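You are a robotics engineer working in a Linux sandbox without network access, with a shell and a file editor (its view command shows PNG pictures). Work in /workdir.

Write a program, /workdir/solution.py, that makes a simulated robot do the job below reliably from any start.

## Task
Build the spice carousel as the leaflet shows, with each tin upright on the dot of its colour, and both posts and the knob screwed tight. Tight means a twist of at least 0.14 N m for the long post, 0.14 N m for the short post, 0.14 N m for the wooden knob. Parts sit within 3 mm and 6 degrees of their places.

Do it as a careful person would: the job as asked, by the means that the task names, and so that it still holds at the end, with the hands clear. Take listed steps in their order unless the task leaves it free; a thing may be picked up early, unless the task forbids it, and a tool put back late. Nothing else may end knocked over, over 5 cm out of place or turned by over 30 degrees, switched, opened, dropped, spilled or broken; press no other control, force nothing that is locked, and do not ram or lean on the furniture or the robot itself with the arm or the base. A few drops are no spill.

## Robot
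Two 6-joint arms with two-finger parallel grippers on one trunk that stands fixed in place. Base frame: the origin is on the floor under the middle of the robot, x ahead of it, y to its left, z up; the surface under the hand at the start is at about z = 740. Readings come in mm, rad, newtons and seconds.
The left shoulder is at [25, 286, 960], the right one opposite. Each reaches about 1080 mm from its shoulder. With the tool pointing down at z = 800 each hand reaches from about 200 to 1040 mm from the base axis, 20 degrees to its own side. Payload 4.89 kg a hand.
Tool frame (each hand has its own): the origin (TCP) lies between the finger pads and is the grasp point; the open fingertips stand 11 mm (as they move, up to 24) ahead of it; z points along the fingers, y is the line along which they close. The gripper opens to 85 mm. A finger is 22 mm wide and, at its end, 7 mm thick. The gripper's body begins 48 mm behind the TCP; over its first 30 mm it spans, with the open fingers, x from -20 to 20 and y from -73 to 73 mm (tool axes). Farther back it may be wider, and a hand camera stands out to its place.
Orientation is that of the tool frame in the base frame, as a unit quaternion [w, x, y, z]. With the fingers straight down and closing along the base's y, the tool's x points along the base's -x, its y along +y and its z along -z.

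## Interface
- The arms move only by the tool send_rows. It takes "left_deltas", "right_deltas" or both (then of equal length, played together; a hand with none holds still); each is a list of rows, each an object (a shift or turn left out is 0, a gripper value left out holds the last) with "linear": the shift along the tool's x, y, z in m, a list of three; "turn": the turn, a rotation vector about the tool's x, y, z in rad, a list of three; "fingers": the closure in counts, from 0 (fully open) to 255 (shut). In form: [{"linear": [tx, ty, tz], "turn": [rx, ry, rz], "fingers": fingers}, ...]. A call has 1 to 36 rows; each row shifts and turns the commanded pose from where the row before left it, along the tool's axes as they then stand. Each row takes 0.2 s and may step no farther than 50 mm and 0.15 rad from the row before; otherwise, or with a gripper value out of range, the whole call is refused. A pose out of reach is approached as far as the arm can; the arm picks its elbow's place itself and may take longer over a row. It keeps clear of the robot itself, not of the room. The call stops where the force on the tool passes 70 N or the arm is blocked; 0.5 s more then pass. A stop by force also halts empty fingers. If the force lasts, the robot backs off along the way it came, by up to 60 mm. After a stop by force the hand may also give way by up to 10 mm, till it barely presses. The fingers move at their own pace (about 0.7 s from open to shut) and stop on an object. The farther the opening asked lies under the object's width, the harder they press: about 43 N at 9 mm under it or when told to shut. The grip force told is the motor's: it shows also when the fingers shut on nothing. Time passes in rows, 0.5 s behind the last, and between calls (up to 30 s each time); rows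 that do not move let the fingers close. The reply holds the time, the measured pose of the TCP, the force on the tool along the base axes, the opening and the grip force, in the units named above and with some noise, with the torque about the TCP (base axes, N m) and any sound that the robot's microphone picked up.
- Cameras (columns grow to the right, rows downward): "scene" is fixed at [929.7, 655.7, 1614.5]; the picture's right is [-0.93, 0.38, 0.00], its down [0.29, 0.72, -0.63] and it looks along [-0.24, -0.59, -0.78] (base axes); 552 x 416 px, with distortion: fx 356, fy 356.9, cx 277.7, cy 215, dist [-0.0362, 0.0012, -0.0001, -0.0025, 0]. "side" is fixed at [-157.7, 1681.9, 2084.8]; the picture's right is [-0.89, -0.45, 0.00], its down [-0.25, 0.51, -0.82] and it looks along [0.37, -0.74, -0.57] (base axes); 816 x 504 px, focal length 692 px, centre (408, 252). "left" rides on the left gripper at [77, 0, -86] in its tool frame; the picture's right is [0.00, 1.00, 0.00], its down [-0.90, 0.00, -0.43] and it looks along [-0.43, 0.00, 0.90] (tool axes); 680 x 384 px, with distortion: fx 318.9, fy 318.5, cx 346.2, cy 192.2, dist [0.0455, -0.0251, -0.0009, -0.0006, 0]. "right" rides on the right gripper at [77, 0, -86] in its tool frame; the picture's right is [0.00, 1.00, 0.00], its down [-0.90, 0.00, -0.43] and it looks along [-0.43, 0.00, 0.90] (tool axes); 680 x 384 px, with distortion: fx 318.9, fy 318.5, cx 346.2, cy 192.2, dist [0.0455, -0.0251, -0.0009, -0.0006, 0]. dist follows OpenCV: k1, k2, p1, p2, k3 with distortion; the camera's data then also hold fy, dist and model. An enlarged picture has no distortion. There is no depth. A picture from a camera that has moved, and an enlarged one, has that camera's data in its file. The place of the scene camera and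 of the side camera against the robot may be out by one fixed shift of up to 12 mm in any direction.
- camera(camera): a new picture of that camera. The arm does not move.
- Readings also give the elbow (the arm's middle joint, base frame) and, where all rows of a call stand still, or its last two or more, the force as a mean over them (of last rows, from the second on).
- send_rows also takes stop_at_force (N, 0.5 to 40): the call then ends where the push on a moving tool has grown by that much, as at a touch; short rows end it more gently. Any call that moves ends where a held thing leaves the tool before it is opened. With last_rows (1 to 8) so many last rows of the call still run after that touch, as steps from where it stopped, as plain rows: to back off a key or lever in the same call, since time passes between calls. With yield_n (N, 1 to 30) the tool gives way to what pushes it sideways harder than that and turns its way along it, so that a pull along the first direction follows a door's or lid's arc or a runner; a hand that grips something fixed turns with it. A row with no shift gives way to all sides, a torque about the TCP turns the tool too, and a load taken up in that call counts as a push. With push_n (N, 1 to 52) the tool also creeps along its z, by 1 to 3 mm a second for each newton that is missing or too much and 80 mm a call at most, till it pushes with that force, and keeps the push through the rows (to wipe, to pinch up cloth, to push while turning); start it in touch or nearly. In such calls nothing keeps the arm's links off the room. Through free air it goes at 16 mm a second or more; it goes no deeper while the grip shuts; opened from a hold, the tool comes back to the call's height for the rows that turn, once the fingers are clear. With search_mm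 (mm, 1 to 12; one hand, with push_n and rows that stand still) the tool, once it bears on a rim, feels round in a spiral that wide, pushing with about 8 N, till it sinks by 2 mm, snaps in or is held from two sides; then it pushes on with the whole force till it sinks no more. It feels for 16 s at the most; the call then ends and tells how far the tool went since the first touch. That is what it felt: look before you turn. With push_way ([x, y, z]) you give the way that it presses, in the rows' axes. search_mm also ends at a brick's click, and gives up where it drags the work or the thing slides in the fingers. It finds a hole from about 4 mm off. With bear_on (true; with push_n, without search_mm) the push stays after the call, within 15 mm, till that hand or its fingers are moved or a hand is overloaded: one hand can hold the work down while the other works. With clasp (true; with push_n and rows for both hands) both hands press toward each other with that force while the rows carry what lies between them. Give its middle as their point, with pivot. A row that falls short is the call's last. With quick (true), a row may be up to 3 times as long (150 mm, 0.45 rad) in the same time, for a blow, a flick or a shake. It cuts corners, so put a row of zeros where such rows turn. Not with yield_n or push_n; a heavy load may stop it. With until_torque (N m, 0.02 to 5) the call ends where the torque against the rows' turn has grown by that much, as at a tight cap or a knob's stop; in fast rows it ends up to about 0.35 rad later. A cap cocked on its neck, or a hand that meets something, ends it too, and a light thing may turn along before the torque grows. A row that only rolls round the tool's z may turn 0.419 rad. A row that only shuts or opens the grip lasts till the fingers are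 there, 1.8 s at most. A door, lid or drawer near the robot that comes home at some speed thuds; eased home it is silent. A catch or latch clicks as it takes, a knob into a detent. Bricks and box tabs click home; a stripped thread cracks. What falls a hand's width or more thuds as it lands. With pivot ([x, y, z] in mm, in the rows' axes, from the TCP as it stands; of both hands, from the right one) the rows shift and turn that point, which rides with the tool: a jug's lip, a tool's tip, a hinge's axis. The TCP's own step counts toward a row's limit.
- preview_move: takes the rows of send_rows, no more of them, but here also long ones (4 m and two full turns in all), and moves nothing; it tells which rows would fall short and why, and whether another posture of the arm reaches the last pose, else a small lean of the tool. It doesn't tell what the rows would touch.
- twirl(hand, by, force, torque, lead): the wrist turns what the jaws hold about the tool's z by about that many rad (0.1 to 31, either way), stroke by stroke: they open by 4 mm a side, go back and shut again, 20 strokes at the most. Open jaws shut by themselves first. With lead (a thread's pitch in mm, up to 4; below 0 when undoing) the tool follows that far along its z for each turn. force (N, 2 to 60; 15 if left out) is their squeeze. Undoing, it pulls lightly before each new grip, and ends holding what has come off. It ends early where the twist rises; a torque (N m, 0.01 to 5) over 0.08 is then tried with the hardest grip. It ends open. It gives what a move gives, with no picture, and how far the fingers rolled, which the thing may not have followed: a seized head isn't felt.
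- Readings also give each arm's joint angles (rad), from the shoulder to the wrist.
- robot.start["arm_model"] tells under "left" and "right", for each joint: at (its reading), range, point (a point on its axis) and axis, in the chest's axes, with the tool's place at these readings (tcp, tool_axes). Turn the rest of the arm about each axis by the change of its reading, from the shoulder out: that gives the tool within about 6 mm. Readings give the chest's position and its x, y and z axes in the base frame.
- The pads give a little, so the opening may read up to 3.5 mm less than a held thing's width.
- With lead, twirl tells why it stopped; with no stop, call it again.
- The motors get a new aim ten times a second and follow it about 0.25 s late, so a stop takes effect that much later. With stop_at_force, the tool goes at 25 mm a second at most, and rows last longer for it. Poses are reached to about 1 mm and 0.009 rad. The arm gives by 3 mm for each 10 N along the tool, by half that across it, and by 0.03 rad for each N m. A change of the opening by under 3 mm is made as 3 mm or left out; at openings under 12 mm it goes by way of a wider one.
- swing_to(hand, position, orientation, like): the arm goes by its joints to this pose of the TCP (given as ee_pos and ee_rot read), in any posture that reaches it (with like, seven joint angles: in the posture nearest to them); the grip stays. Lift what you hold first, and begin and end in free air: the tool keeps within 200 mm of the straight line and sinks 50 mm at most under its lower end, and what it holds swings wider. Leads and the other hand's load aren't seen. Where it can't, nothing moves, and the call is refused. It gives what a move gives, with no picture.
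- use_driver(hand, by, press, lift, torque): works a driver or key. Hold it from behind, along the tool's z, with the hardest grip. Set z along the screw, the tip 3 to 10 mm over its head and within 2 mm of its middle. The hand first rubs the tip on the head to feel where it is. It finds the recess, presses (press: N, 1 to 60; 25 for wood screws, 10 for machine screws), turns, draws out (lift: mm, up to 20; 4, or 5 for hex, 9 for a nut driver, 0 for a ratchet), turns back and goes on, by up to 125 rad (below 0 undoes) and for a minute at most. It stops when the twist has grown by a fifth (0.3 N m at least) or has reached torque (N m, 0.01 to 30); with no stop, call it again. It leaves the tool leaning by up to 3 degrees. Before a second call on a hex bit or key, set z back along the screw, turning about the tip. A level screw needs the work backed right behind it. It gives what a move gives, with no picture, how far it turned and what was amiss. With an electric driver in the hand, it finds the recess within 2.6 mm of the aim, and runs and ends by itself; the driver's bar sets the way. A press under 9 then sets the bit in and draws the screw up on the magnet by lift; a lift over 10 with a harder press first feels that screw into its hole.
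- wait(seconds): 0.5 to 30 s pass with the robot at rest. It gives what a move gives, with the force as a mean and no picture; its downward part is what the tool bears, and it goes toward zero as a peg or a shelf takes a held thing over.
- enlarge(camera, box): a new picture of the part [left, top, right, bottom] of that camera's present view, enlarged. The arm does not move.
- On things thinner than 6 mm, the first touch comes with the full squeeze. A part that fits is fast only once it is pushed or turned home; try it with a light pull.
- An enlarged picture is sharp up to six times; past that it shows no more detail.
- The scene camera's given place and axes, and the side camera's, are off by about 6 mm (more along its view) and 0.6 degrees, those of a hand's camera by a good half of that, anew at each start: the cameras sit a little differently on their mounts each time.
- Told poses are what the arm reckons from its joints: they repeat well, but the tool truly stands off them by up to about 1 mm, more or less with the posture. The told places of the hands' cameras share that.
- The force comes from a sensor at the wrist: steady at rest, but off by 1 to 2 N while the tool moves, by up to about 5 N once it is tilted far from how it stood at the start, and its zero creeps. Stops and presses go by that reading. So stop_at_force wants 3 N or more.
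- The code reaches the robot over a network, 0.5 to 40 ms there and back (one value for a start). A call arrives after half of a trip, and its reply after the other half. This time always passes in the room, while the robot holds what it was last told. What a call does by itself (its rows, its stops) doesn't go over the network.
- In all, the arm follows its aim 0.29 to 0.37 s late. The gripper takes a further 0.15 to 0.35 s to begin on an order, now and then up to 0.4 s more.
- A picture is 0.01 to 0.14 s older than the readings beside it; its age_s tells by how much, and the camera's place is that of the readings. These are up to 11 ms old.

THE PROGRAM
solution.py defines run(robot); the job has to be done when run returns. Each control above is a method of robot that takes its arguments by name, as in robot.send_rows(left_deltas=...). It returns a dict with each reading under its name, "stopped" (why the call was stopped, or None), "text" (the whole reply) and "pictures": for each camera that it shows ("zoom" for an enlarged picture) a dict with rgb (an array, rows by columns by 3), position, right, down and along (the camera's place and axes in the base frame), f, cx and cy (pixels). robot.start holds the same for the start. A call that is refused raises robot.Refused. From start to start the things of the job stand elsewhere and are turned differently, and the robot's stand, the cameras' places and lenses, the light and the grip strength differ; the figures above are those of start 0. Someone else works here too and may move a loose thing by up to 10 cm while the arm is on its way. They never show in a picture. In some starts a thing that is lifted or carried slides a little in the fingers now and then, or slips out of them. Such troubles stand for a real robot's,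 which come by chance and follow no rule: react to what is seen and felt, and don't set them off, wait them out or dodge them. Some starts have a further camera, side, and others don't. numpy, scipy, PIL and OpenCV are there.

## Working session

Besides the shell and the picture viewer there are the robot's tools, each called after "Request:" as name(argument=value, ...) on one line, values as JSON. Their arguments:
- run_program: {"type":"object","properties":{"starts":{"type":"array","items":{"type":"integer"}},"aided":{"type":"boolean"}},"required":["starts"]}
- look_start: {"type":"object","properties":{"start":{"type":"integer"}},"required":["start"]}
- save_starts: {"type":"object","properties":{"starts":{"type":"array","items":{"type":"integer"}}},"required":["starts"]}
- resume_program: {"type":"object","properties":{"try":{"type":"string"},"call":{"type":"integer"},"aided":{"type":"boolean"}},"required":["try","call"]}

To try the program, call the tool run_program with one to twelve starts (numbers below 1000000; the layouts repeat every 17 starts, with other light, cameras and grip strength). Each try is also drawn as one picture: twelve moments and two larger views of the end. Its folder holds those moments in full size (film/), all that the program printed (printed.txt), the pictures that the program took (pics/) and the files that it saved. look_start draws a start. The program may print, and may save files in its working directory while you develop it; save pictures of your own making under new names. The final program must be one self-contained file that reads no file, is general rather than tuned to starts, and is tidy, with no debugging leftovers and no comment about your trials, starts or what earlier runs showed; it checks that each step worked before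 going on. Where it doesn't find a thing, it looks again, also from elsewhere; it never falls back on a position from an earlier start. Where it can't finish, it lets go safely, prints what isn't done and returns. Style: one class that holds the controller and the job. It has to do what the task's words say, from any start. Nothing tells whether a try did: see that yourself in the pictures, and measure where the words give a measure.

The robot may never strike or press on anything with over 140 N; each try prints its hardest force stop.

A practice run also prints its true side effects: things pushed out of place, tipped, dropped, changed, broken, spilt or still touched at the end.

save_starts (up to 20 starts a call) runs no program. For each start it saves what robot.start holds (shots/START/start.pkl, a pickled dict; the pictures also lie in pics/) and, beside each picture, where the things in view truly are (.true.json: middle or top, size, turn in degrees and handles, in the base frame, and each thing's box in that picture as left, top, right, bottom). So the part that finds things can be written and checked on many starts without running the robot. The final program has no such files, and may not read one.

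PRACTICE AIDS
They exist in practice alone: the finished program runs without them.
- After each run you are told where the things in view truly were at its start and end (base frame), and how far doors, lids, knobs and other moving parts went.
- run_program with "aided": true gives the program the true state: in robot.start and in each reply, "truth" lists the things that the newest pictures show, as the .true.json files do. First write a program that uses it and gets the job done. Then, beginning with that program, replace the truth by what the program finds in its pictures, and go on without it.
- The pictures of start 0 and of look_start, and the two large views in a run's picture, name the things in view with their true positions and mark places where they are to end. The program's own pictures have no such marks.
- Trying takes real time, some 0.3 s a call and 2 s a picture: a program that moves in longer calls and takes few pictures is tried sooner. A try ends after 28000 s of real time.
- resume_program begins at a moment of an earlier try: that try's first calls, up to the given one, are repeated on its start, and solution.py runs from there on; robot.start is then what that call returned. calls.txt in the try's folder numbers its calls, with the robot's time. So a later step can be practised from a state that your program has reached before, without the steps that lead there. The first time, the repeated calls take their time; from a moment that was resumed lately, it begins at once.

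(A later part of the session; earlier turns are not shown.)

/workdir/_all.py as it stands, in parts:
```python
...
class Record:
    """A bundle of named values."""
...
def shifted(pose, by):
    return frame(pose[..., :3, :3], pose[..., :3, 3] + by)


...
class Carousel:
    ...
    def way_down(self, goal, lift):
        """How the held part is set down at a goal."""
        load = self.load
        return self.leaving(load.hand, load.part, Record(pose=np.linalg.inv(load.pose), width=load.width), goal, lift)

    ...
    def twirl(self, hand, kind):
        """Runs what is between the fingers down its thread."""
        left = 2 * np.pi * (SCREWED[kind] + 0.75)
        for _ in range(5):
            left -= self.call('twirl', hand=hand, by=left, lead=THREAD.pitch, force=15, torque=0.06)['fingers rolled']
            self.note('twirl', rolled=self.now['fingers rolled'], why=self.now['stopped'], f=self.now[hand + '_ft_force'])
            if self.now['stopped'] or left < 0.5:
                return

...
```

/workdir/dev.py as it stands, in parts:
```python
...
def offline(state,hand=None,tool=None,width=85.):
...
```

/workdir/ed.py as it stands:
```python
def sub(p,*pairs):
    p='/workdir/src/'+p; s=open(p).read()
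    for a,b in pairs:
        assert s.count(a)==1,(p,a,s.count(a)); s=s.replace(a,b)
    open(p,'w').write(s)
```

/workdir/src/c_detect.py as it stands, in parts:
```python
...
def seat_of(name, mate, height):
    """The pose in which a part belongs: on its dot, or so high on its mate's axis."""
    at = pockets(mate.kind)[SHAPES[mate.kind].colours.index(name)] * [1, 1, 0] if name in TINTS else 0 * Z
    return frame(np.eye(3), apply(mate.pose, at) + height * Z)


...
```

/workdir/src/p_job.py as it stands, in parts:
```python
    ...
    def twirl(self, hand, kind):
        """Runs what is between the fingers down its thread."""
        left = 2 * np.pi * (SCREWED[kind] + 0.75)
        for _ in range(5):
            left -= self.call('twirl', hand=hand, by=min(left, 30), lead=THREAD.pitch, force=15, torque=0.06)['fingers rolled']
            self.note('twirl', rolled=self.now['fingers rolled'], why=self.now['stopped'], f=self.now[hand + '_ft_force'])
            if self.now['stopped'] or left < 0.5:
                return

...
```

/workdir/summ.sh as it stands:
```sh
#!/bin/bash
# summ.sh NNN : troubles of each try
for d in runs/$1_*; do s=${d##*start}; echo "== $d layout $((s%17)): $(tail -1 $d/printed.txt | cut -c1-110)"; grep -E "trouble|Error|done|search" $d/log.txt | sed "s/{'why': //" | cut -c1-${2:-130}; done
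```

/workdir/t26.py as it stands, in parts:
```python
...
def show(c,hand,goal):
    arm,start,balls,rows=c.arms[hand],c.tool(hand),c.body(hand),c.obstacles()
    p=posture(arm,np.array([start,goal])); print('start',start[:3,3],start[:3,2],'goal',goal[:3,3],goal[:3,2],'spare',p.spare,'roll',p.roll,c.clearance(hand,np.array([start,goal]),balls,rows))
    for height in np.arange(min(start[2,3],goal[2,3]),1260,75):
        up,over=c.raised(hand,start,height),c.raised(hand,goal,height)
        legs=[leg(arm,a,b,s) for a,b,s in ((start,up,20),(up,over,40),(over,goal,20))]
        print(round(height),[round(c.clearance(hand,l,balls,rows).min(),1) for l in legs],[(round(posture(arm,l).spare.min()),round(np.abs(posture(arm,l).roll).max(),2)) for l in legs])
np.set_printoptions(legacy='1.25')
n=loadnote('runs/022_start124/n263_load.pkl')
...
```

Request:
run_program(starts=[137,139,140,142,143,144,149,151])

```text
start 137: the program ran to its end; ended at 3007 s after 1599 calls; force stops 0; side effects: none; picture: runs/024_start137/film.png
truly, at the start (base frame, mm): carousel foot middle [769.0, 199.0, 775.0], turned -152.0 degrees; bearing ring middle [797.0, 389.0, 755.0], turned 85.0 degrees; red spice tin middle [495.0, -97.0, 775.0], turned -46.0 degrees; yellow spice tin middle [608.0, 31.0, 784.0], turned -90.0 degrees; green spice tin middle [756.0, 31.0, 784.0], turned -90.0 degrees; blue spice tin middle [470.0, -189.0, 775.0], turned 176.0 degrees; orange spice tin middle [756.0, -117.0, 784.0], turned -90.0 degrees; purple spice tin middle [756.0, -43.0, 784.0], turned -90.0 degrees; white spice tin middle [684.0, -290.0, 762.0], turned -175.0 degrees; large carrier middle [786.0, 578.0, 762.0], turned -90.0 degrees; bearing ring middle [507.0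, 534.0, 746.0], turned -169.0 degrees; pink spice tin middle [682.0, -117.0, 784.0], turned -90.0 degrees; teal spice tin middle [689.0, 43.0, 784.0], turned 100.0 degrees; brown spice tin middle [500.0, -15.0, 775.0], turned 24.0 degrees; grey spice tin middle [682.0, -43.0, 784.0], turned -90.0 degrees; beige spice tin middle [756.0, -191.0, 784.0], turned -90.0 degrees
truly, at the end (base frame, mm): carousel foot middle [769.0, 199.0, 775.0], turned -152.0 degrees; bearing ring middle [770.0, 199.0, 764.0], turned 66.0 degrees; red spice tin middle [705.0, 239.0, 809.0], turned 35.0 degrees; yellow spice tin middle [700.0, 173.0, 809.0], turned -81.0 degrees; green spice tin middle [746.0, 128.0, 809.0], turned -45.0 degrees; blue spice tin middle [809.0, 135.0, 809.0], turned 121.0 degrees; orange spice tin middle [844.0, 191.0, 809.0], turned -90.0 degrees; purple spice tin middle [822.0, 252.0, 809.0], turned -36.0 degrees; white spice tin middle [760.0, 274.0, 809.0], turned -29.0 degrees; large carrier middle [769.0, 199.0, 783.0], turned -121.0 degrees; bearing ring middle [769.0, 199.0, 886.0], turned 153.0 degrees; pink spice tin middle [722.0, 226.0, 931.0], turned -80.0 degrees; teal spice tin middle [729.0, 163.0, 931.0], turned 117.0 degrees; brown spice tin middle [792.0, 148.0, 931.0], turned -28.0 degrees; grey spice tin middle [825.0, 205.0, 931.0], turned -51.0 degrees; beige spice tin middle [780.0, 252.0, 931.0], turned -137.0 degrees
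Stopped: the robot refused a call: 42.411500823462205 is not a number from -31.4159 to 31.4159. Not done: knob

start 139: the program ran to its end; ended at 3229 s after 1673 calls; force stops 0; side effects: none; picture: runs/024_start139/film.png
truly, at the start (base frame, mm): carousel foot middle [598.0, 168.0, 775.0], turned 125.0 degrees; bearing ring middle [776.0, 206.0, 746.0], turned -58.0 degrees; red spice tin middle [445.0, -54.0, 775.0], turned -107.0 degrees; yellow spice tin middle [558.0, -19.0, 784.0], turned -90.0 degrees; green spice tin middle [706.0, -19.0, 784.0], turned -90.0 degrees; blue spice tin middle [470.0, -233.0, 775.0], turned 167.0 degrees; orange spice tin middle [716.0, -104.0, 784.0], turned -67.0 degrees; purple spice tin middle [881.0, -202.0, 762.0], turned 94.0 degrees; white spice tin middle [620.0, -274.0, 784.0], turned 6.0 degrees; large carrier middle [736.0, 528.0, 762.0], turned -90.0 degrees; bearing ring middle [346.0, 455.0, 746.0], turned -138.0 degrees; pink spice tin middle [632.0, -167.0, 784.0], turned -90.0 degrees; teal spice tin middle [632.0, -19.0, 784.0], turned -90.0 degrees; brown spice tin middle [535.0, -340.0, 762.0], turned 176.0 degrees; grey spice tin middle [645.0, -91.0, 784.0], turned 83.0 degrees; beige spice tin middle [725.0, -336.0, 762.0], turned -178.0 degrees
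truly, at the end (base frame, mm): carousel foot middle [598.0, 168.0, 775.0], turned 124.0 degrees; bearing ring middle [598.0, 168.0, 764.0], turned -57.0 degrees; red spice tin middle [535.0, 208.0, 809.0], turned -99.0 degrees; yellow spice tin middle [528.0, 141.0, 809.0], turned -135.0 degrees; green spice tin middle [575.0, 98.0, 809.0], turned -82.0 degrees; blue spice tin middle [638.0, 106.0, 809.0], turned -122.0 degrees; orange spice tin middle [673.0, 160.0, 809.0], turned -67.0 degrees; purple spice tin middle [651.0, 222.0, 809.0], turned -95.0 degrees; white spice tin middle [589.0, 242.0, 809.0], turned 11.0 degrees; large carrier middle [598.0, 168.0, 783.0], turned -121.0 degrees; bearing ring middle [598.0, 168.0, 886.0], turned 177.0 degrees; pink spice tin middle [572.0, 121.0, 931.0], turned -36.0 degrees; teal spice tin middle [635.0, 128.0, 931.0], turned -9.0 degrees; brown spice tin middle [648.0, 191.0, 931.0], turned -144.0 degrees; grey spice tin middle [592.0, 223.0, 931.0], turned 95.0 degrees; beige spice tin middle [545.0, 179.0, 931.0], turned -5.0 degrees
Stopped: the robot refused a call: 42.411500823462205 is not a number from -31.4159 to 31.4159. Not done: knob

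start 140: the program ran to its end; ended at 3735 s after 1962 calls; force stops 0; side effects: none; picture: runs/024_start140/film.png
truly, at the start (base frame, mm): carousel foot middle [628.0, 160.0, 775.0], turned -53.0 degrees; bearing ring middle [710.0, 361.0, 755.0], turned 180.0 degrees; red spice tin middle [303.0, -190.0, 775.0], turned 166.0 degrees; yellow spice tin middle [508.0, -19.0, 784.0], turned -90.0 degrees; green spice tin middle [656.0, -19.0, 784.0], turned -90.0 degrees; blue spice tin middle [500.0, -107.0, 784.0], turned -133.0 degrees; orange spice tin middle [585.0, -247.0, 784.0], turned -177.0 degrees; purple spice tin middle [726.0, -207.0, 784.0], turned -35.0 degrees; white spice tin middle [765.0, -275.0, 784.0], turned 91.0 degrees; large carrier middle [686.0, 528.0, 762.0], turned -90.0 degrees; bearing ring middle [331.0, 367.0, 746.0], turned -70.0 degrees; pink spice tin middle [582.0, -167.0, 784.0], turned -90.0 degrees; teal spice tin middle [582.0, -19.0, 784.0], turned -90.0 degrees; brown spice tin middle [508.0, -180.0, 784.0], turned 165.0 degrees; grey spice tin middle [831.0, -95.0, 762.0], turned 90.0 degrees; beige spice tin middle [656.0, -241.0, 784.0], turned -90.0 degrees
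truly, at the end (base frame, mm): carousel foot middle [628.0, 160.0, 775.0], turned -54.0 degrees; bearing ring middle [627.0, 160.0, 764.0], turned 161.0 degrees; red spice tin middle [563.0, 201.0, 809.0], turned -122.0 degrees; yellow spice tin middle [558.0, 134.0, 809.0], turned -135.0 degrees; green spice tin middle [604.0, 90.0, 809.0], turned -90.0 degrees; blue spice tin middle [669.0, 98.0, 809.0], turned -118.0 degrees; orange spice tin middle [703.0, 153.0, 809.0], turned 92.0 degrees; purple spice tin middle [679.0, 213.0, 809.0], turned -53.0 degrees; white spice tin middle [619.0, 235.0, 809.0], turned 164.0 degrees; large carrier middle [627.0, 160.0, 783.0], turned -121.0 degrees; bearing ring middle [628.0, 160.0, 886.0], turned -95.0 degrees; pink spice tin middle [581.0, 187.0, 931.0], turned -126.0 degrees; teal spice tin middle [588.0, 124.0, 931.0], turned -100.0 degrees; brown spice tin middle [649.0, 111.0, 931.0], turned -114.0 degrees; grey spice tin middle [683.0, 165.0, 931.0], turned -154.0 degrees; beige spice tin middle [640.0, 215.0, 931.0], turned 33.0 degrees
Stopped: the robot refused a call: 42.411500823462205 is not a number from -31.4159 to 31.4159. Not done: knob

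start 142: the program ran to its end; ended at 3481 s after 1820 calls; force stops 0; side effects: none; picture: runs/024_start142/film.png
truly, at the start (base frame, mm): carousel foot middle [723.0, 24.0, 775.0], turned -15.0 degrees; bearing ring middle [788.0, 205.0, 755.0], turned -90.0 degrees; red spice tin middle [566.0, -272.0, 784.0], turned 5.0 degrees; yellow spice tin middle [558.0, -169.0, 784.0], turned -90.0 degrees; green spice tin middle [706.0, -169.0, 784.0], turned -90.0 degrees; blue spice tin middle [451.0, -193.0, 775.0], turned -18.0 degrees; orange spice tin middle [706.0, -317.0, 784.0], turned -90.0 degrees; purple spice tin middle [727.0, -248.0, 784.0], turned -48.0 degrees; white spice tin middle [609.0, -426.0, 784.0], turned -104.0 degrees; large carrier middle [736.0, 378.0, 762.0], turned -90.0 degrees; bearing ring middle [534.0, 412.0, 755.0], turned 3.0 degrees; pink spice tin middle [632.0, -317.0, 784.0], turned -90.0 degrees; teal spice tin middle [632.0, -169.0, 784.0], turned -90.0 degrees; brown spice tin middle [539.0, -412.0, 784.0], turned 136.0 degrees; grey spice tin middle [632.0, -243.0, 784.0], turned -90.0 degrees; beige spice tin middle [700.0, -492.0, 762.0], turned -2.0 degrees
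truly, at the end (base frame, mm): carousel foot middle [723.0, 24.0, 775.0], turned -15.0 degrees; bearing ring middle [723.0, 24.0, 764.0], turned -98.0 degrees; red spice tin middle [657.0, 61.0, 809.0], turned -85.0 degrees; yellow spice tin middle [654.0, -3.0, 809.0], turned -117.0 degrees; green spice tin middle [701.0, -47.0, 809.0], turned -72.0 degrees; blue spice tin middle [764.0, -37.0, 809.0], turned 54.0 degrees; orange spice tin middle [798.0, 18.0, 809.0], turned -126.0 degrees; purple spice tin middle [774.0, 79.0, 809.0], turned -11.0 degrees; white spice tin middle [712.0, 100.0, 809.0], turned -28.0 degrees; large carrier middle [723.0, 24.0, 783.0], turned -120.0 degrees; bearing ring middle [723.0, 24.0, 886.0], turned -36.0 degrees; pink spice tin middle [669.0, 29.0, 931.0], turned -99.0 degrees; teal spice tin middle [702.0, -25.0, 931.0], turned -54.0 degrees; brown spice tin middle [766.0, -12.0, 931.0], turned 90.0 degrees; grey spice tin middle [770.0, 53.0, 931.0], turned -153.0 degrees; beige spice tin middle [710.0, 77.0, 931.0], turned 124.0 degrees
Stopped: the robot refused a call: 42.411500823462205 is not a number from -31.4159 to 31.4159. Not done: knob

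start 143: the program ran to its end; ended at 4054 s after 2122 calls; force stops 0; side effects: none; picture: runs/024_start143/film.png
truly, at the start (base frame, mm): carousel foot middle [740.0, 118.0, 775.0], turned 111.0 degrees; bearing ring middle [854.0, 297.0, 755.0], turned 95.0 degrees; red spice tin middle [468.0, -134.0, 775.0], turned -38.0 degrees; yellow spice tin middle [658.0, -69.0, 784.0], turned -90.0 degrees; green spice tin middle [806.0, -69.0, 784.0], turned -90.0 degrees; blue spice tin middle [566.0, -108.0, 775.0], turned 54.0 degrees; orange spice tin middle [806.0, -217.0, 784.0], turned -90.0 degrees; purple spice tin middle [726.0, -247.0, 784.0], turned -94.0 degrees; white spice tin middle [775.0, -390.0, 762.0], turned 5.0 degrees; large carrier middle [926.0, 475.0, 762.0], turned 94.0 degrees; bearing ring middle [616.0, 542.0, 755.0], turned 108.0 degrees; pink spice tin middle [670.0, -394.0, 762.0], turned 180.0 degrees; teal spice tin middle [732.0, -69.0, 784.0], turned -90.0 degrees; brown spice tin middle [528.0, -238.0, 775.0], turned -130.0 degrees; grey spice tin middle [732.0, -143.0, 784.0], turned -90.0 degrees; beige spice tin middle [862.0, -301.0, 784.0], turned 80.0 degrees
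truly, at the end (base frame, mm): carousel foot middle [740.0, 118.0, 775.0], turned 111.0 degrees; bearing ring middle [740.0, 118.0, 764.0], turned 85.0 degrees; red spice tin middle [805.0, 77.0, 809.0], turned 8.0 degrees; yellow spice tin middle [812.0, 142.0, 809.0], turned -90.0 degrees; green spice tin middle [766.0, 190.0, 809.0], turned -71.0 degrees; blue spice tin middle [700.0, 183.0, 809.0], turned 110.0 degrees; orange spice tin middle [666.0, 125.0, 809.0], turned -145.0 degrees; purple spice tin middle [688.0, 65.0, 809.0], turned -86.0 degrees; white spice tin middle [750.0, 43.0, 809.0], turned -26.0 degrees; large carrier middle [740.0, 118.0, 783.0], turned 58.0 degrees; bearing ring middle [740.0, 118.0, 886.0], turned 64.0 degrees; pink spice tin middle [795.0, 112.0, 931.0], turned -46.0 degrees; teal spice tin middle [763.0, 168.0, 931.0], turned 27.0 degrees; brown spice tin middle [701.0, 155.0, 931.0], turned -148.0 degrees; grey spice tin middle [693.0, 92.0, 931.0], turned -134.0 degrees; beige spice tin middle [750.0, 65.0, 931.0], turned 161.0 degrees
Stopped: the robot refused a call: 42.411500823462205 is not a number from -31.4159 to 31.4159. Not done: knob

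start 144: the program ran to its end; ended at 3215 s after 1685 calls; force stops 0; side effects: none; picture: runs/024_start144/film.png
truly, at the start (base frame, mm): carousel foot middle [570.0, 9.0, 775.0], turned -137.0 degrees; bearing ring middle [674.0, 214.0, 755.0], turned -22.0 degrees; red spice tin middle [414.0, -253.0, 762.0], turned 89.0 degrees; yellow spice tin middle [508.0, -169.0, 784.0], turned -90.0 degrees; green spice tin middle [656.0, -169.0, 784.0], turned -90.0 degrees; blue spice tin middle [310.0, -254.0, 775.0], turned 95.0 degrees; orange spice tin middle [763.0, -251.0, 784.0], turned -94.0 degrees; purple spice tin middle [692.0, -235.0, 784.0], turned 178.0 degrees; white spice tin middle [582.0, -391.0, 784.0], turned -90.0 degrees; large carrier middle [686.0, 378.0, 762.0], turned -90.0 degrees; bearing ring middle [382.0, 219.0, 746.0], turned -42.0 degrees; pink spice tin middle [582.0, -317.0, 784.0], turned -90.0 degrees; teal spice tin middle [586.0, -146.0, 784.0], turned -91.0 degrees; brown spice tin middle [513.0, -361.0, 784.0], turned -18.0 degrees; grey spice tin middle [582.0, -243.0, 784.0], turned -90.0 degrees; beige spice tin middle [666.0, -417.0, 784.0], turned 148.0 degrees
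truly, at the end (base frame, mm): carousel foot middle [570.0, 9.0, 775.0], turned -137.0 degrees; bearing ring middle [570.0, 9.0, 764.0], turned -42.0 degrees; red spice tin middle [512.0, 58.0, 809.0], turned -157.0 degrees; yellow spice tin middle [497.0, -5.0, 809.0], turned -135.0 degrees; green spice tin middle [536.0, -57.0, 809.0], turned -81.0 degrees; blue spice tin middle [599.0, -59.0, 809.0], turned 156.0 degrees; orange spice tin middle [643.0, -11.0, 809.0], turned -151.0 degrees; purple spice tin middle [631.0, 54.0, 809.0], turned -165.0 degrees; white spice tin middle [574.0, 85.0, 809.0], turned 3.0 degrees; large carrier middle [570.0, 9.0, 783.0], turned -131.0 degrees; bearing ring middle [570.0, 9.0, 886.0], turned -83.0 degrees; pink spice tin middle [517.0, 19.0, 931.0], turned -99.0 degrees; teal spice tin middle [544.0, -39.0, 931.0], turned -109.0 degrees; brown spice tin middle [607.0, -30.0, 931.0], turned 99.0 degrees; grey spice tin middle [619.0, 32.0, 931.0], turned -142.0 degrees; beige spice tin middle [562.0, 64.0, 931.0], turned -122.0 degrees
Stopped: the robot refused a call: 42.411500823462205 is not a number from -31.4159 to 31.4159. Not done: knob

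start 149: the program ran to its end; ended at 3108 s after 1700 calls; force stops 0; side effects: none; picture: runs/024_start149/film.png
truly, at the start (base frame, mm): carousel foot middle [616.0, 142.0, 775.0], turned -85.0 degrees; bearing ring middle [679.0, 305.0, 755.0], turned 105.0 degrees; red spice tin middle [346.0, -99.0, 775.0], turned -26.0 degrees; yellow spice tin middle [508.0, -69.0, 784.0], turned -90.0 degrees; green spice tin middle [656.0, -69.0, 784.0], turned -90.0 degrees; blue spice tin middle [488.0, -171.0, 784.0], turned -64.0 degrees; orange spice tin middle [656.0, -217.0, 784.0], turned -90.0 degrees; purple spice tin middle [721.0, -143.0, 784.0], turned 97.0 degrees; white spice tin middle [582.0, -291.0, 784.0], turned -90.0 degrees; large carrier middle [686.0, 478.0, 762.0], turned -90.0 degrees; bearing ring middle [486.0, 529.0, 755.0], turned 145.0 degrees; pink spice tin middle [582.0, -217.0, 784.0], turned -90.0 degrees; teal spice tin middle [581.0, -56.0, 784.0], turned -28.0 degrees; brown spice tin middle [381.0, -257.0, 775.0], turned 165.0 degrees; grey spice tin middle [582.0, -143.0, 784.0], turned -90.0 degrees; beige spice tin middle [656.0, -291.0, 784.0], turned -90.0 degrees
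truly, at the end (base frame, mm): carousel foot middle [616.0, 142.0, 775.0], turned -85.0 degrees; bearing ring middle [616.0, 142.0, 764.0], turned 86.0 degrees; red spice tin middle [560.0, 191.0, 809.0], turned -26.0 degrees; yellow spice tin middle [543.0, 129.0, 809.0], turned -144.0 degrees; green spice tin middle [581.0, 77.0, 809.0], turned -91.0 degrees; blue spice tin middle [645.0, 74.0, 809.0], turned -11.0 degrees; orange spice tin middle [689.0, 122.0, 809.0], turned -154.0 degrees; purple spice tin middle [678.0, 187.0, 809.0], turned 124.0 degrees; white spice tin middle [619.0, 217.0, 809.0], turned -94.0 degrees; large carrier middle [616.0, 142.0, 783.0], turned -131.0 degrees; bearing ring middle [616.0, 142.0, 886.0], turned 96.0 degrees; pink spice tin middle [569.0, 167.0, 931.0], turned -126.0 degrees; teal spice tin middle [577.0, 105.0, 931.0], turned -36.0 degrees; brown spice tin middle [640.0, 93.0, 931.0], turned -116.0 degrees; grey spice tin middle [671.0, 149.0, 931.0], turned -152.0 degrees; beige spice tin middle [626.0, 197.0, 931.0], turned -28.0 degrees
Stopped: the robot refused a call: 42.411500823462205 is not a number from -31.4159 to 31.4159. Not done: knob

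start 151: the program ran to its end; ended at 3298 s after 1747 calls; force stops 0; side effects: none; picture: runs/024_start151/film.png
truly, at the start (base frame, mm): carousel foot middle [878.0, 224.0, 775.0], turned 18.0 degrees; bearing ring middle [897.0, 417.0, 755.0], turned -79.0 degrees; red spice tin middle [576.0, 5.0, 775.0], turned -21.0 degrees; yellow spice tin middle [708.0, 31.0, 784.0], turned -90.0 degrees; green spice tin middle [856.0, 31.0, 784.0], turned -90.0 degrees; blue spice tin middle [565.0, -125.0, 775.0], turned -144.0 degrees; orange spice tin middle [849.0, -132.0, 784.0], turned 95.0 degrees; purple spice tin middle [856.0, -43.0, 784.0], turned -90.0 degrees; white spice tin middle [782.0, -295.0, 762.0], turned 1.0 degrees; large carrier middle [886.0, 578.0, 762.0], turned -90.0 degrees; bearing ring middle [530.0, 478.0, 746.0], turned 51.0 degrees; pink spice tin middle [782.0, -117.0, 784.0], turned -90.0 degrees; teal spice tin middle [786.0, 58.0, 784.0], turned 47.0 degrees; brown spice tin middle [618.0, -216.0, 762.0], turned 89.0 degrees; grey spice tin middle [782.0, -43.0, 784.0], turned -90.0 degrees; beige spice tin middle [987.0, -302.0, 762.0], turned 12.0 degrees
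truly, at the end (base frame, mm): carousel foot middle [878.0, 224.0, 775.0], turned 17.0 degrees; bearing ring middle [878.0, 224.0, 764.0], turned -89.0 degrees; red spice tin middle [810.0, 254.0, 809.0], turned 43.0 degrees; yellow spice tin middle [812.0, 189.0, 809.0], turned -82.0 degrees; green spice tin middle [865.0, 151.0, 809.0], turned -37.0 degrees; blue spice tin middle [927.0, 168.0, 809.0], turned 170.0 degrees; orange spice tin middle [954.0, 229.0, 809.0], turned 85.0 degrees; purple spice tin middle [922.0, 284.0, 809.0], turned -28.0 degrees; white spice tin middle [858.0, 297.0, 809.0], turned 59.0 degrees; large carrier middle [878.0, 224.0, 783.0], turned -113.0 degrees; bearing ring middle [878.0, 225.0, 886.0], turned 23.0 degrees; pink spice tin middle [828.0, 245.0, 931.0], turned -81.0 degrees; teal spice tin middle [843.0, 181.0, 931.0], turned 92.0 degrees; brown spice tin middle [908.0, 179.0, 931.0], turned 109.0 degrees; grey spice tin middle [930.0, 239.0, 931.0], turned -35.0 degrees; beige spice tin middle [881.0, 278.0, 931.0], turned -66.0 degrees
Stopped: the robot refused a call: 42.411500823462205 is not a number from -31.4159 to 31.4159. Not done: knob
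```

```bash
cd /workdir && export OMP_NUM_THREADS=1 OPENBLAS_NUM_THREADS=1; python - <<'E'
from ed import sub
sub('p_job.py',("by=left, lead","by=min(left, 30), lead"))
E
./summ.sh 024 120 | grep -v "refused a call" | cut -c1-150; for d in runs/024*; do echo $d $(grep -c refused $d/log.txt) $(grep "saved 18" $d/log.txt); done
```

```text
[1599 3007s] done 19 2596.5563168525696 262.06241673
[299 595s] trouble 'the purple tin is not where it was seen'}
[1673 3229s] done 19 2849.686761856079 337.86480386
[613 1200s] trouble 'the fingers met something at the short post'}
[688 1346s] trouble 'the fingers met something at the short post'}
[891 1791s] trouble 'the right hand has no clear way'}
[1048 2093s] trouble 'the grey tin has slipped out of the fingers'}
[1962 3735s] done 19 3289.439553976059 407.647031018
[293 603s] trouble 'the orange tin has been moved'}
[838 1711s] trouble 'the right hand has no clear way'}
[932 1878s] trouble 'the right hand has no clear way'}
[1820 3481s] done 19 3007.2498462200165 335.58730803
[373 781s] trouble 'the white tin has slipped out of the fingers'}
[461 924s] trouble 'the right hand did not arrive: stopped in row 8 (right hand): the held thing left the tool; the comm
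[764 1483s] trouble 'the red tin is not where it was seen'}
[1280 2500s] trouble 'the pink tin has slipped out of the fingers'}
[1468 2877s] trouble 'the knob has slid askew in the fingers'}
[2122 4054s] done 19 3426.873466014862 394.857950703
[568 1113s] trouble 'the left hand did not arrive: stopped in row 12 (left hand): the held thing left the tool; the comm
[1685 3215s] done 19 2742.240080356598 315.302032674
[185 324s]  search [ 1.61 -1.12  0.02] F [-0.4, 0.0, -0.1] T [-0.03, -0.02, 0.02] w 23.6 stopped in row 5 (left hand): i
[352 663s] trouble 'the orange tin is not where it was seen'}
[1700 3108s] done 19 2806.261624097824 298.45594671
[1634 3097s] trouble 'the knob is not where it was seen'}
[1747 3298s] done 19 2873.662274837494 303.263137761
runs/024_start137 7 [889 1760s] saved 18
runs/024_start139 7 [992 2016s] saved 18
runs/024_start140 7 [1293 2552s] saved 18
runs/024_start142 7 [1154 2283s] saved 18
runs/024_start143 6 [1386 2704s] saved 18
runs/024_start144 7 [1013 2003s] saved 18
runs/024_start149 7 [1032 1951s] saved 18
runs/024_start151 6 [1063 2099s] saved 18
```

```bash
cd /workdir && grep -h twists runs/024*/log.txt | sed 's/array(//; s/np.float64//' | cut -c1-200 | tr -s ' '; grep -h "twirl" runs/024*/log.txt | sed "s/'why': //; s/'rolled': //" | cut -c1-140 | head -24
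```

```text
[235 476s] twists {'t': [0. , 0.1 , 0.12, 0.13, 0.14, 0.16, 0.18, 0.2 , 0.2 , 0.21]), 'force': (3.1)}
[704 1416s] twists {'t': [0. , 0.08, 0.07, 0.08, 0.1 , 0.11, 0.14, 0.14, 0.09, 0.17, 0.18, 0.18, 0.19, 0.22]), 'force': (2.1)}
[248 490s] twists {'t': [0. , 0.07, 0.1 , 0.09, 0.14, 0.13, 0.16, 0.18, 0.19, 0.14, 0.13, 0.16, 0.18, 0.2 , 0.21]), 'force': (3.1)}
[800 1624s] twists {'t': [0. , 0.09, 0.13, 0.14, 0.17, 0.15, 0.17, 0.18, 0.17, 0.2 , 0.23]), 'force': (0.6)}
[250 495s] twists {'t': [0. , 0.11, 0.11, 0.15, 0.13, 0.1 , 0.08, 0.14, 0.15, 0.16, 0.16, 0.17, 0.16, 0.19, 0.2 , 0.22]), 'force': (0.6)}
[870 1748s] twists {'t': [0. , 0.06, 0.08, 0.09, 0.14, 0.19, 0.18, 0.14, 0.17, 0.18, 0.2 , 0.2 ]), 'force': (0.8)}
[245 506s] twists {'t': [0. , 0.13, 0.13, 0.12, 0.15, 0.15, 0.16, 0.19, 0.21, 0.21]), 'force': (0.9)}
[780 1587s] twists {'t': [0. , 0.11, 0.12, 0.14, 0.15, 0.15, 0.17, 0.19, 0.19, 0.19, 0.19, 0.21]), 'force': (0.6)}
[255 503s] twists {'t': [0. , 0.1 , 0.1 , 0.13, 0.13, 0.12, 0.13, 0.09, 0.13, 0.18, 0.2 , 0.18, 0.19, 0.23]), 'force': (0.6)}
[1087 2129s] twists {'t': [0. , 0.07, 0.13, 0.13, 0.15, 0.15, 0.16, 0.16, 0.15, 0.19, 0.17, 0.2 , 0.19, 0.19, 0.16, 0.19, 0.18, 0.22]), 'force': (1.1)}
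[257 518s] twists {'t': [0. , 0.08, 0.07, 0.1 , 0.1 , 0.09, 0.11, 0.16, 0.17, 0.16, 0.17, 0.18, 0.2 , 0.2 ]), 'force': (2.1)}
[826 1653s] twists {'t': [0. , 0.12, 0.12, 0.13, 0.15, 0.15, 0.16, 0.18, 0.21, 0.21]), 'force': (3.1)}
[268 511s] twists {'t': [0. , 0.1 , 0.1 , 0.1 , 0.03, 0.07, 0.1 , 0.11, 0.12, 0.13, 0.14, 0.14, 0.18, 0.14, 0.18, 0.21, 0.19, 0.2 , 0.2 , 0.24]), 'force': (3.7)}
[846 1613s] twists {'t': [0. , 0.1 , 0.11, 0.12, 0.13, 0.15, 0.16, 0.18, 0.18, 0.16, 0.15, 0.13, 0.12, 0.16, 0.18, 0.19, 0.2 , 0.2 ]), 'force': (1.9)}
[299 556s] twists {'t': [0. , 0.13, 0.14, 0.13, 0.14, 0.13, 0.11, 0.01, 0.09, 0.07, 0.05, 0.07, 0.09, 0.15, 0.14, 0.16, 0.18, 0.19, 0.2 , 0.19, 0.2 , 0.2 , 0.23]), 'force': (1.1)}
[819 1616s] twists {'t': [0. , 0.09, 0.09, 0.1 , 0.14, 0.16, 0.15, 0.11, 0.13, 0.13, 0.16, 0.16, 0.17, 0.19, 0.23]), 'force': (2.3)}
[184 389s] twirl {18.326, None, 'f': [-0.5, 0.9, -0.2]}
[185 410s] twirl {0.017, 'the twist at the wrist rose to the torque asked for', 'f': [-0.9, 0.4, -0.2]}
[641 1320s] twirl {18.326, None, 'f': [-0.6, 0.4, 0.4]}
[642 1340s] twirl {0.017, 'the twist at the wrist rose to the torque asked for', 'f': [-0.6, 1.4, -0.3]}
[182 388s] twirl {18.326, None, 'f': [0.6, -0.5, 0.7]}
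[183 409s] twirl {0.14, 'the twist at the wrist rose to the torque asked for', 'f': [0.0, -0.3, 0.8]}
[746 1536s] twirl {18.326, None, 'f': [-0.7, -0.1, 0.5]}
[747 1556s] twirl {0.017, 'the twist at the wrist rose to the torque asked for', 'f': [-0.4, 0.0, 0.7]}
[181 389s] twirl {18.326, None, 'f': [0.0, -0.6, -0.1]}
[182 410s] twirl {0.14, 'the twist at the wrist rose to the torque asked for', 'f': [-0.1, -0.2, -0.5]}
[813 1654s] twirl {18.326, None, 'f': [0.0, 0.1, -0.1]}
[814 1676s] twirl {0.14, 'the twist at the wrist rose to the torque asked for', 'f': [-0.2, 0.0, 0.2]}
[193 417s] twirl {18.326, None, 'f': [-0.1, 0.9, 0.6]}
[194 437s] twirl {0.0, 'the twist at the wrist rose to the torque asked for', 'f': [0.4, 0.9, 0.3]}
[723 1495s] twirl {18.326, None, 'f': [1.0, 0.5, 0.0]}
[724 1516s] twirl {0.14, 'the twist at the wrist rose to the torque asked for', 'f': [0.4, 0.6, 0.1]}
[192 407s] twirl {18.326, None, 'f': [0.4, 0.4, 0.1]}
[193 427s] twirl {0.157, 'the twist at the wrist rose to the torque asked for', 'f': [0.2, 0.8, 0.3]}
[1012 2021s] twirl {18.326, None, 'f': [0.5, 0.1, 1.2]}
[1013 2041s] twirl {0.017, 'the twist at the wrist rose to the torque asked for', 'f': [0.4, -0.7, 1.2]}
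[193 417s] twirl {18.326, None, 'f': [0.7, 0.0, 1.2]}
[194 438s] twirl {0.017, 'the twist at the wrist rose to the torque asked for', 'f': [-0.4, 0.5, 0.4]}
[775 1569s] twirl {18.326, None, 'f': [-0.2, -0.3, 1.2]}
[776 1590s] twirl {0.017, 'the twist at the wrist rose to the torque asked for', 'f': [0.8, 0.4, 0.6]}
```

```bash
cd /workdir && sl(){ awk -F'[][ ]' -v a=$2 -v b=$3 '$2>=a && $2<=b' runs/024_start$1/log.txt | cut -c1-${4:-150}; }; sl 140 600 790 | grep -vE "found|mate"; echo; sl 140 880 950 | grep -vE "mate"; echo; sl 142 825 1000 | grep -vE "mate"
```

```text
[608 1185s]  inspect short post [-0.6 -1.8 -0.6] 0.5deg score 0.58 at [ 720.12 -146.42  759.59] az 0.010
[608 1185s] plan short post right (-45, 35, 3) [ 825.1  -191.46  740.01] cost 20.2 open 35 room 1.5
[612 1197s]  hover 0.65 [ 0.5 -0.1  0. ] 0.0deg
[613 1200s] trouble {'why': 'the fingers met something at the short post'}
[675 1310s] plan short post right (-72, 45, 0) [505.1  -71.46 749.01] cost 22.7 open 30 room 2.7
[683 1327s]  inspect short post [-0.5  0.1  0.4] 0.5deg score 0.58 at [ 720.11 -146.41  759.91] az 0.010
[683 1327s] plan short post right (72, 35, 6) [ 665.1  -111.46  749.01] cost 20.6 open 35 room 1.5
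[687 1343s]  hover 0.63 [ 1.  -0.1  0. ] 0.0deg
[688 1346s] trouble {'why': 'the fingers met something at the short post'}
[752 1456s] plan short post right (-60, 35, 6) [ 825.1  -191.46  740.01] cost 17.1 open 35 room 2.8
[760 1474s]  inspect short post [ 0.9 -0.2 -1.1] 2.8deg score 0.59 at [ 720.11 -146.48  759.93] az 0.007
[760 1474s] plan short post right (-72, 45, 0) [505.1  -71.46 749.01] cost 21.4 open 30 room 3.2
[764 1486s]  hover 0.68 [ 0.  -0.1  0.1] 0.0deg
[769 1496s]  closed w 23.6 grip 30 F [-1.5, -1.1, 1.3]
[774 1511s]  load [ 3.   0.8 -1.4] 1.4deg s0.59 | [ 3.   0.8 -1.4] 1.4deg s0.59 |
[776 1516s]  down [-0.04  0.2  -0.95] F [-0.8, 0.7, 0.6] T [0.27, 0.19, 0.2] w 23.6 stopped in row 12 (right hand): the force on the tool changed by a
[778 1521s] plan short post right (0, 45, 10) direct cost 2.7 open 42 room 17.0

[881 1770s]  inspect beige [ 0.2  0.1 -0.6] 0.9deg score 0.62 at [ 655.78 -240.86  782.56] az 1.000
[881 1770s] plan beige right (0, 55, 13) direct cost 3.2 open 62 room 26.5
[885 1779s]  hover 0.81 [-0.   0.3  0.3] 0.0deg
[890 1788s]  closed w 43.7 grip 30 F [-0.3, 0.4, 0.1]
[891 1791s] trouble {'why': 'the right hand has no clear way'}
[893 1796s]  load [ 0.7  0.4 -0.9] 0.2deg s0.70 | [ 0.7  0.4 -0.9] 0.2deg s0.70 |
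[896 1801s]  load [-0.6 -0.4  0.4] 0.2deg s0.65 | [-0.6 -0.4  0.4] 0.2deg s0.65 |
[898 1807s]  down [-0.32 -0.09 -0.8 ] F [-0.3, -0.2, 1.0] T [0.05, 0.01, -0.01] w 43.7 stopped in row 13 (right hand): the force on the tool changed b

[828 1690s]  inspect grey [-0.1 -0.1 -0.2] 0.8deg score 0.49 at [ 631.48 -243.23  783.07] az 1.000
[828 1690s] plan grey right (0, 55, 13) direct cost 3.0 open 62 room 25.9
[832 1699s]  hover 0.60 [ 0.  -0.6  0.3] 0.0deg
[837 1708s]  closed w 44.4 grip 29 F [0.2, 0.8, 0.6]
[838 1711s] trouble {'why': 'the right hand has no clear way'}
[840 1716s]  load [ 0.9  0.2 -0.9] 0.3deg s0.72 | [ 0.9  0.2 -0.9] 0.3deg s0.72 |
[843 1721s]  load [ 0.3 -0.1  0.3] 0.2deg s0.63 | [ 0.3 -0.1  0.3] 0.2deg s0.63 |
[845 1727s]  down [-0.38  0.46 -0.12] F [0.4, 0.9, 0.9] T [-0.19, 0.02, 0.04] w 44.4 stopped in row 12 (right hand): the force on the tool changed by 
[908 1829s] plan grey right (0, 55, 13) direct cost 4.1 open 62 room 38.0
[922 1853s]  inspect grey [ 0.5 -0.1 -0. ] 0.9deg score 0.50 at [ 715.08 -242.85  783.08] az 1.000
[922 1853s] plan grey right (0, 55, 13) direct cost 3.4 open 62 room 38.0
[926 1865s]  hover 0.67 [-0.9 -0.1  0.3] 0.0deg
[931 1874s]  closed w 44.4 grip 29 F [0.2, 0.5, 0.7]
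[932 1878s] trouble {'why': 'the right hand has no clear way'}
[934 1882s]  load [ 1.  -0.3 -0.7] 0.2deg s0.63 | [ 1.  -0.3 -0.7] 0.2deg s0.63 |
[937 1887s]  load [ 0. -0.  0.] 0.0deg s0.63 | [ 0. -0.  0.] 0.0deg s0.63 |
[939 1893s]  down [-0.19  0.14 -0.03] F [0.7, 0.7, 0.4] T [-0.12, 0.02, 0.01] w 44.4 stopped in row 12 (right hand): the force on the tool changed by 
```

```bash
cd /workdir && export OMP_NUM_THREADS=1 OPENBLAS_NUM_THREADS=1; sed -i '/^np.set_printoptions(legacy/,$d' t26.py; sed -i 's/c.clearance(hand,l,balls,rows)/c.clearance(hand,l,balls,rows,-5)/' t26.py; cat >> t26.py <<'E'
np.set_printoptions(legacy='1.25')
import sys
for d,st,name in (('024_start140',13,'beige'),('024_start142',14,'grey')):
    h=[n for n in map(loadnote,sorted(glob.glob(f'runs/{d}/n*_hover.pkl'))) if n.part.name==name][0]
    c=offline(f'runs/{d}/state_{st}.pkl','right',h.views[0].tool,44)
    part=[p for p in c.parts if p.name==name][0]
    c.load=Record(part=part,hand='right',width=43.8,pose=np.linalg.inv(shifted(h.views[0].tool,-35*Z))@h.part.pose)
    mate=[p for p in c.built if p.name=='small carrier'][0]
    goal=shifted(c.way_down(seat_of(name,mate,4),31).tool,31*Z); show(c,'right',goal)
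E
python t26.py
```

```text
start [ 655.74 -240.77  846.08] [-0. -0. -1.] goal [636.07 214.93 990.09] [ 0. -0. -1.] spare [203.79  12.35] roll [ 0.86 -0.42] [22.36 14.5 ]
846 [22.4, -14.0, 14.5] [(204, 0.86), (12, 0.84), (12, 0.42)]
921 [26.3, -12.5, 14.5] [(204, 0.86), (12, 0.84), (12, 0.42)]
996 [26.3, -12.5, 14.5] [(204, 0.86), (10, 0.84), (12, 0.42)]
1071 [26.3, 16.5, 9.8] [(188, 0.86), (4, 0.84), (5, 0.43)]
1146 [26.6, 38.0, 6.0] [(142, 0.86), (3, 0.84), (4, 0.43)]
1221 [26.5, 38.0, 4.5] [(91, 0.86), (1, 0.84), (2, 0.44)]
start [ 631.76 -242.33  846.62] [ 0.  0. -1.] goal [770.06  54.2  989.4 ] [ 0.  0. -1.] spare [203.17  16.29] roll [-0.87  0.27] [28.82 13.89]
847 [28.8, -13.9, 13.9] [(203, 0.87), (16, 0.83), (16, 0.27)]
922 [30.5, -10.8, 13.9] [(203, 0.87), (16, 0.83), (16, 0.27)]
997 [30.5, -4.7, 13.9] [(203, 0.87), (14, 0.83), (16, 0.27)]
1072 [30.5, 16.9, 9.0] [(203, 0.87), (3, 0.83), (4, 0.27)]
1147 [30.5, 38.0, 1.7] [(161, 0.87), (2, 0.83), (3, 0.27)]
1222 [30.5, 38.0, 0.2] [(109, 0.87), (4, 0.83), (5, 0.27)]
```

```bash
cd /workdir && sl(){ awk -F'[][ ]' -v a=$2 -v b=$3 '$2>=a && $2<=b' runs/024_start$1/log.txt | cut -c1-${4:-150}; }; sl 143 1386 1580 | grep -vE "mate"; for x in "139 purple" "149 orange" "143 red" "142 orange" "151 knob"; do set -- $x; echo "-- $x"; grep -oE "(inspect )?$2 [^;]*(;|az.*)" runs/024_start$1/log.txt | grep -v moved | grep -v direct| cut -c1-100 | head -4; done;  sl 149 170 190
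```

```text
[1386 2704s]  verify pink moved [-0.4 -0.6 -0.5] 1.0deg off seat [ 0.55  0.9  -0.71] tilt 1.0 score 0.60
[1386 2704s] saved 18
[1386 2704s] plan knob right (-72, 24, 8) [ 660.04 -168.62  760.22] cost 20.4 open 55 room 29.4
[1394 2718s]  inspect knob [-0.8  0.1 -0.1] 1.7deg score 0.65 at [ 938.38 -262.54  755.88] az 0.406
[1394 2718s] plan knob right (-72, 24, 8) [ 660.04 -168.62  760.22] cost 20.4 open 55 room 29.5
[1398 2730s]  hover 0.71 [-0.3 -0.   0.1] 0.0deg
[1403 2739s]  closed w 36.9 grip 27 F [0.1, -0.1, -0.6]
[1408 2751s]  load [-0.4 -1.   0.5] 0.1deg s0.58 | [-0.4 -1.   0.5] 0.1deg s0.58 |
[1410 2758s]  down [-0.6   0.3  -1.62] F [0.3, -0.3, 0.1] T [0.04, 0.02, 0.01] w 36.9 stopped in row 14 (right hand): the force on the tool changed by
[1412 2762s] plan knob right (15, 24, 8) [ 654.26 -182.68  748.93] cost 11.9 open 55 room 16.1
[1421 2775s]  inspect knob [ 0.3  0.7 -0.4] 0.9deg score 0.61 at [ 654.06 -181.7   764.64] az 0.403
[1421 2775s] plan knob right (15, 24, 8) [ 654.26 -182.68  748.93] cost 11.9 open 55 room 15.3
[1425 2786s]  hover 0.65 [-1.  -1.1  0.3] 0.0deg
[1430 2795s]  closed w 36.9 grip 26 F [0.8, 0.4, -1.9]
[1434 2804s]  load [-0.8  0.1 -0.1] 0.3deg s0.54 | [-0.8  0.1 -0.1] 0.3deg s0.54 |
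[1436 2810s]  down [ 0.01  0.08 -1.72] F [0.2, -0.5, -0.1] T [0.07, -0.02, -0.02] w 36.9 stopped in row 14 (right hand): the force on the tool changed
[1438 2815s] plan knob left (0, 24, 8) direct cost 3.3 open 55 room 38.0
[1455 2849s]  inspect knob [ 0.6 -1.1  0. ] 0.7deg score 0.52 at [ 654.9  -183.66  763.73] az 1.000
[1455 2849s] plan knob left (0, 24, 8) direct cost 2.6 open 55 room 38.0
[1459 2858s]  hover 0.56 [-0.  0.  0.] 0.0deg
[1464 2867s]  closed w 36.9 grip 27 F [0.7, 0.8, 1.1]
[1468 2877s]  load [ 2.1 -0.4  2.3] 0.9deg s0.43 | [ 1.5 -0.3  2.2] 20.9deg s0.55 |
[1468 2877s] trouble {'why': 'the knob has slid askew in the fingers'}
[1470 2882s]  load [-0.2  0.   0.2] 3.1deg s0.59 | [-0.2  0.   0.2] 3.1deg s0.59 |
[1473 2889s]  load [0.7 1.6 0.7] 1.0deg s0.55 | [0.7 1.6 0.7] 1.0deg s0.55 |
[1475 2894s]  down [0.37 0.46 4.86] F [0.3, -0.3, 2.0] T [0.12, 0.07, -0.03] w 36.9 stopped in row 7 (left hand): the force on the tool changed by as 
[1538 2992s]  found knob 1.21 [562. 188. 756.] 1.00;
[1542 3009s] plan knob left (0, 24, 8) direct cost 3.3 open 55 room 38.0
[1556 3034s]  inspect knob [ 0.3 -0.7 -0.8] 0.5deg score 0.59 at [562.37 187.09 755.05] az 1.000
[1556 3034s] plan knob left (0, 24, 8) direct cost 2.6 open 55 room 38.0
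[1560 3042s]  hover 0.68 [ 0.1 -0.3 -0. ] 0.0deg
[1565 3052s]  closed w 37.2 grip 27 F [1.0, 0.2, 1.7]
[1569 3061s]  load [ 0.4  0.2 -0.4] 0.3deg s0.54 | [ 0.4  0.2 -0.4] 0.3deg s0.54 |
[1575 3069s]  insert [ 0.13 -0.07  6.89] F [-0.1, -0.1, 1.6] T [0.03, 0.08, 0.02] w 37.2 stopped in row 10 (left hand): the force on the tool changed 
[1576 3069s] trouble {'why': 'the robot refused a call: 42.411500823462205 is not a number from -31.4159 to 31.4159'}
[1578 3074s]  load [ 0.5 -0.2 -0.3] 1.4deg s0.47 | [ 0.5 -0.2 -0.3] 1.4deg s0.47 |
-- 139 purple
purple 1.24 [ 883. -202.  760.] -0.04;
inspect purple [0.2 0.2 0.5] 0.7deg score 0.07 at [ 882.92 -201.73  760.91] az -0.034
purple 1.18 [ 953. -281.  762.] 0.01;
inspect purple [-1.4  0.6  0.3] 179.8deg score 0.70 at [ 951.61 -280.07  761.85] az -0.007
-- 149 orange
orange 1.13 [ 655. -218.  783.] 1.00;
inspect orange [32.4 23.4  0.9] 114.0deg score 0.22 at [ 687.34 -194.32  783.74] az -0.406
orange 1.23 [ 710. -232.  783.] 1.00;
inspect orange [-0.3  0.2  0.4] 0.4deg score 0.71 at [ 709.32 -231.92  783.12] az 1.000
-- 143 red
red 1.10 [ 468. -135.  773.] 1.00;
inspect red [21.1 23.2 -9.5] 87.3deg score 0.15 at [ 488.98 -110.25  763.72] az 0.048
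red 1.35 [491. -53. 774.] 1.00;
inspect red [-0.3  0.6 -0.7] 0.5deg score 0.71 at [491.2  -52.82 773.29] az 1.000
-- 142 orange
orange 1.01 [ 705. -317.  783.] 1.00;
orange 1.19 [ 678. -388.  783.] 1.00;
inspect orange [-0.3  0.1  0.1] 0.2deg score 0.58 at [ 677.85 -387.93  782.88] az 1.000
-- 151 knob
knob 0.95 [937. -52. 764.] 1.00;
inspect knob [-0.3 -0.3  0.2] 0.5deg score 0.55 at [936.64 -52.51 764.67] az 1.000
inspect knob [-1.   1.  -0.4] 0.1deg score 0.57 at [784.42  -1.12 764.77] az 1.000
inspect knob [-0.8  0.7  0.4] 0.3deg score 0.58 at [705.89 178.03 755.38] az 1.000
[173 295s]  closed w 24.0 grip 22 F [-0.3, 0.4, -0.3]
[177 303s]  load [-0.4 -0.8  0.5] 2.1deg s0.61 | [-0.4 -0.8  0.5] 2.1deg s0.61 |
[178 303s]  mate large carrier [ 0.14 -0.1  -0.02] yaw -0.1 score 0.71 at [615.88 141.63 770.01]
[183 311s]  insert [-0.09  0.18 11.1 ] F [-0.1, 0.4, -0.5] T [-0.02, -0.07, 0.01] w 24.0 stopped in row 9 (left hand): the force on the tool changed b
[184 312s]  insert [ 0.01  0.18 11.1 ] F [0.1, 0.2, -0.1] T [-0.02, -0.08, 0.0] w 24.0 stopped in row 5 (left hand): the force on the tool changed by 
[185 324s]  search [ 1.61 -1.12  0.02] F [-0.4, 0.0, -0.1] T [-0.03, -0.02, 0.02] w 23.6 stopped in row 5 (left hand): it sank and bears again, or is 
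[186 325s]  insert [0.   0.   0.02] F [0.0, 0.4, -0.1] T [-0.05, -0.02, 0.02] w 23.6 stopped in row 5 (left hand): the force on the tool changed by as
[187 396s] twirl {'rolled': 18.326, 'why': None, 'f': [-0.6, 0.9, -0.6]}
[188 417s] twirl {'rolled': 0.017, 'why': 'the twist at the wrist rose to the torque asked for', 'f': [0.0, 0.3, -0.5]}
```

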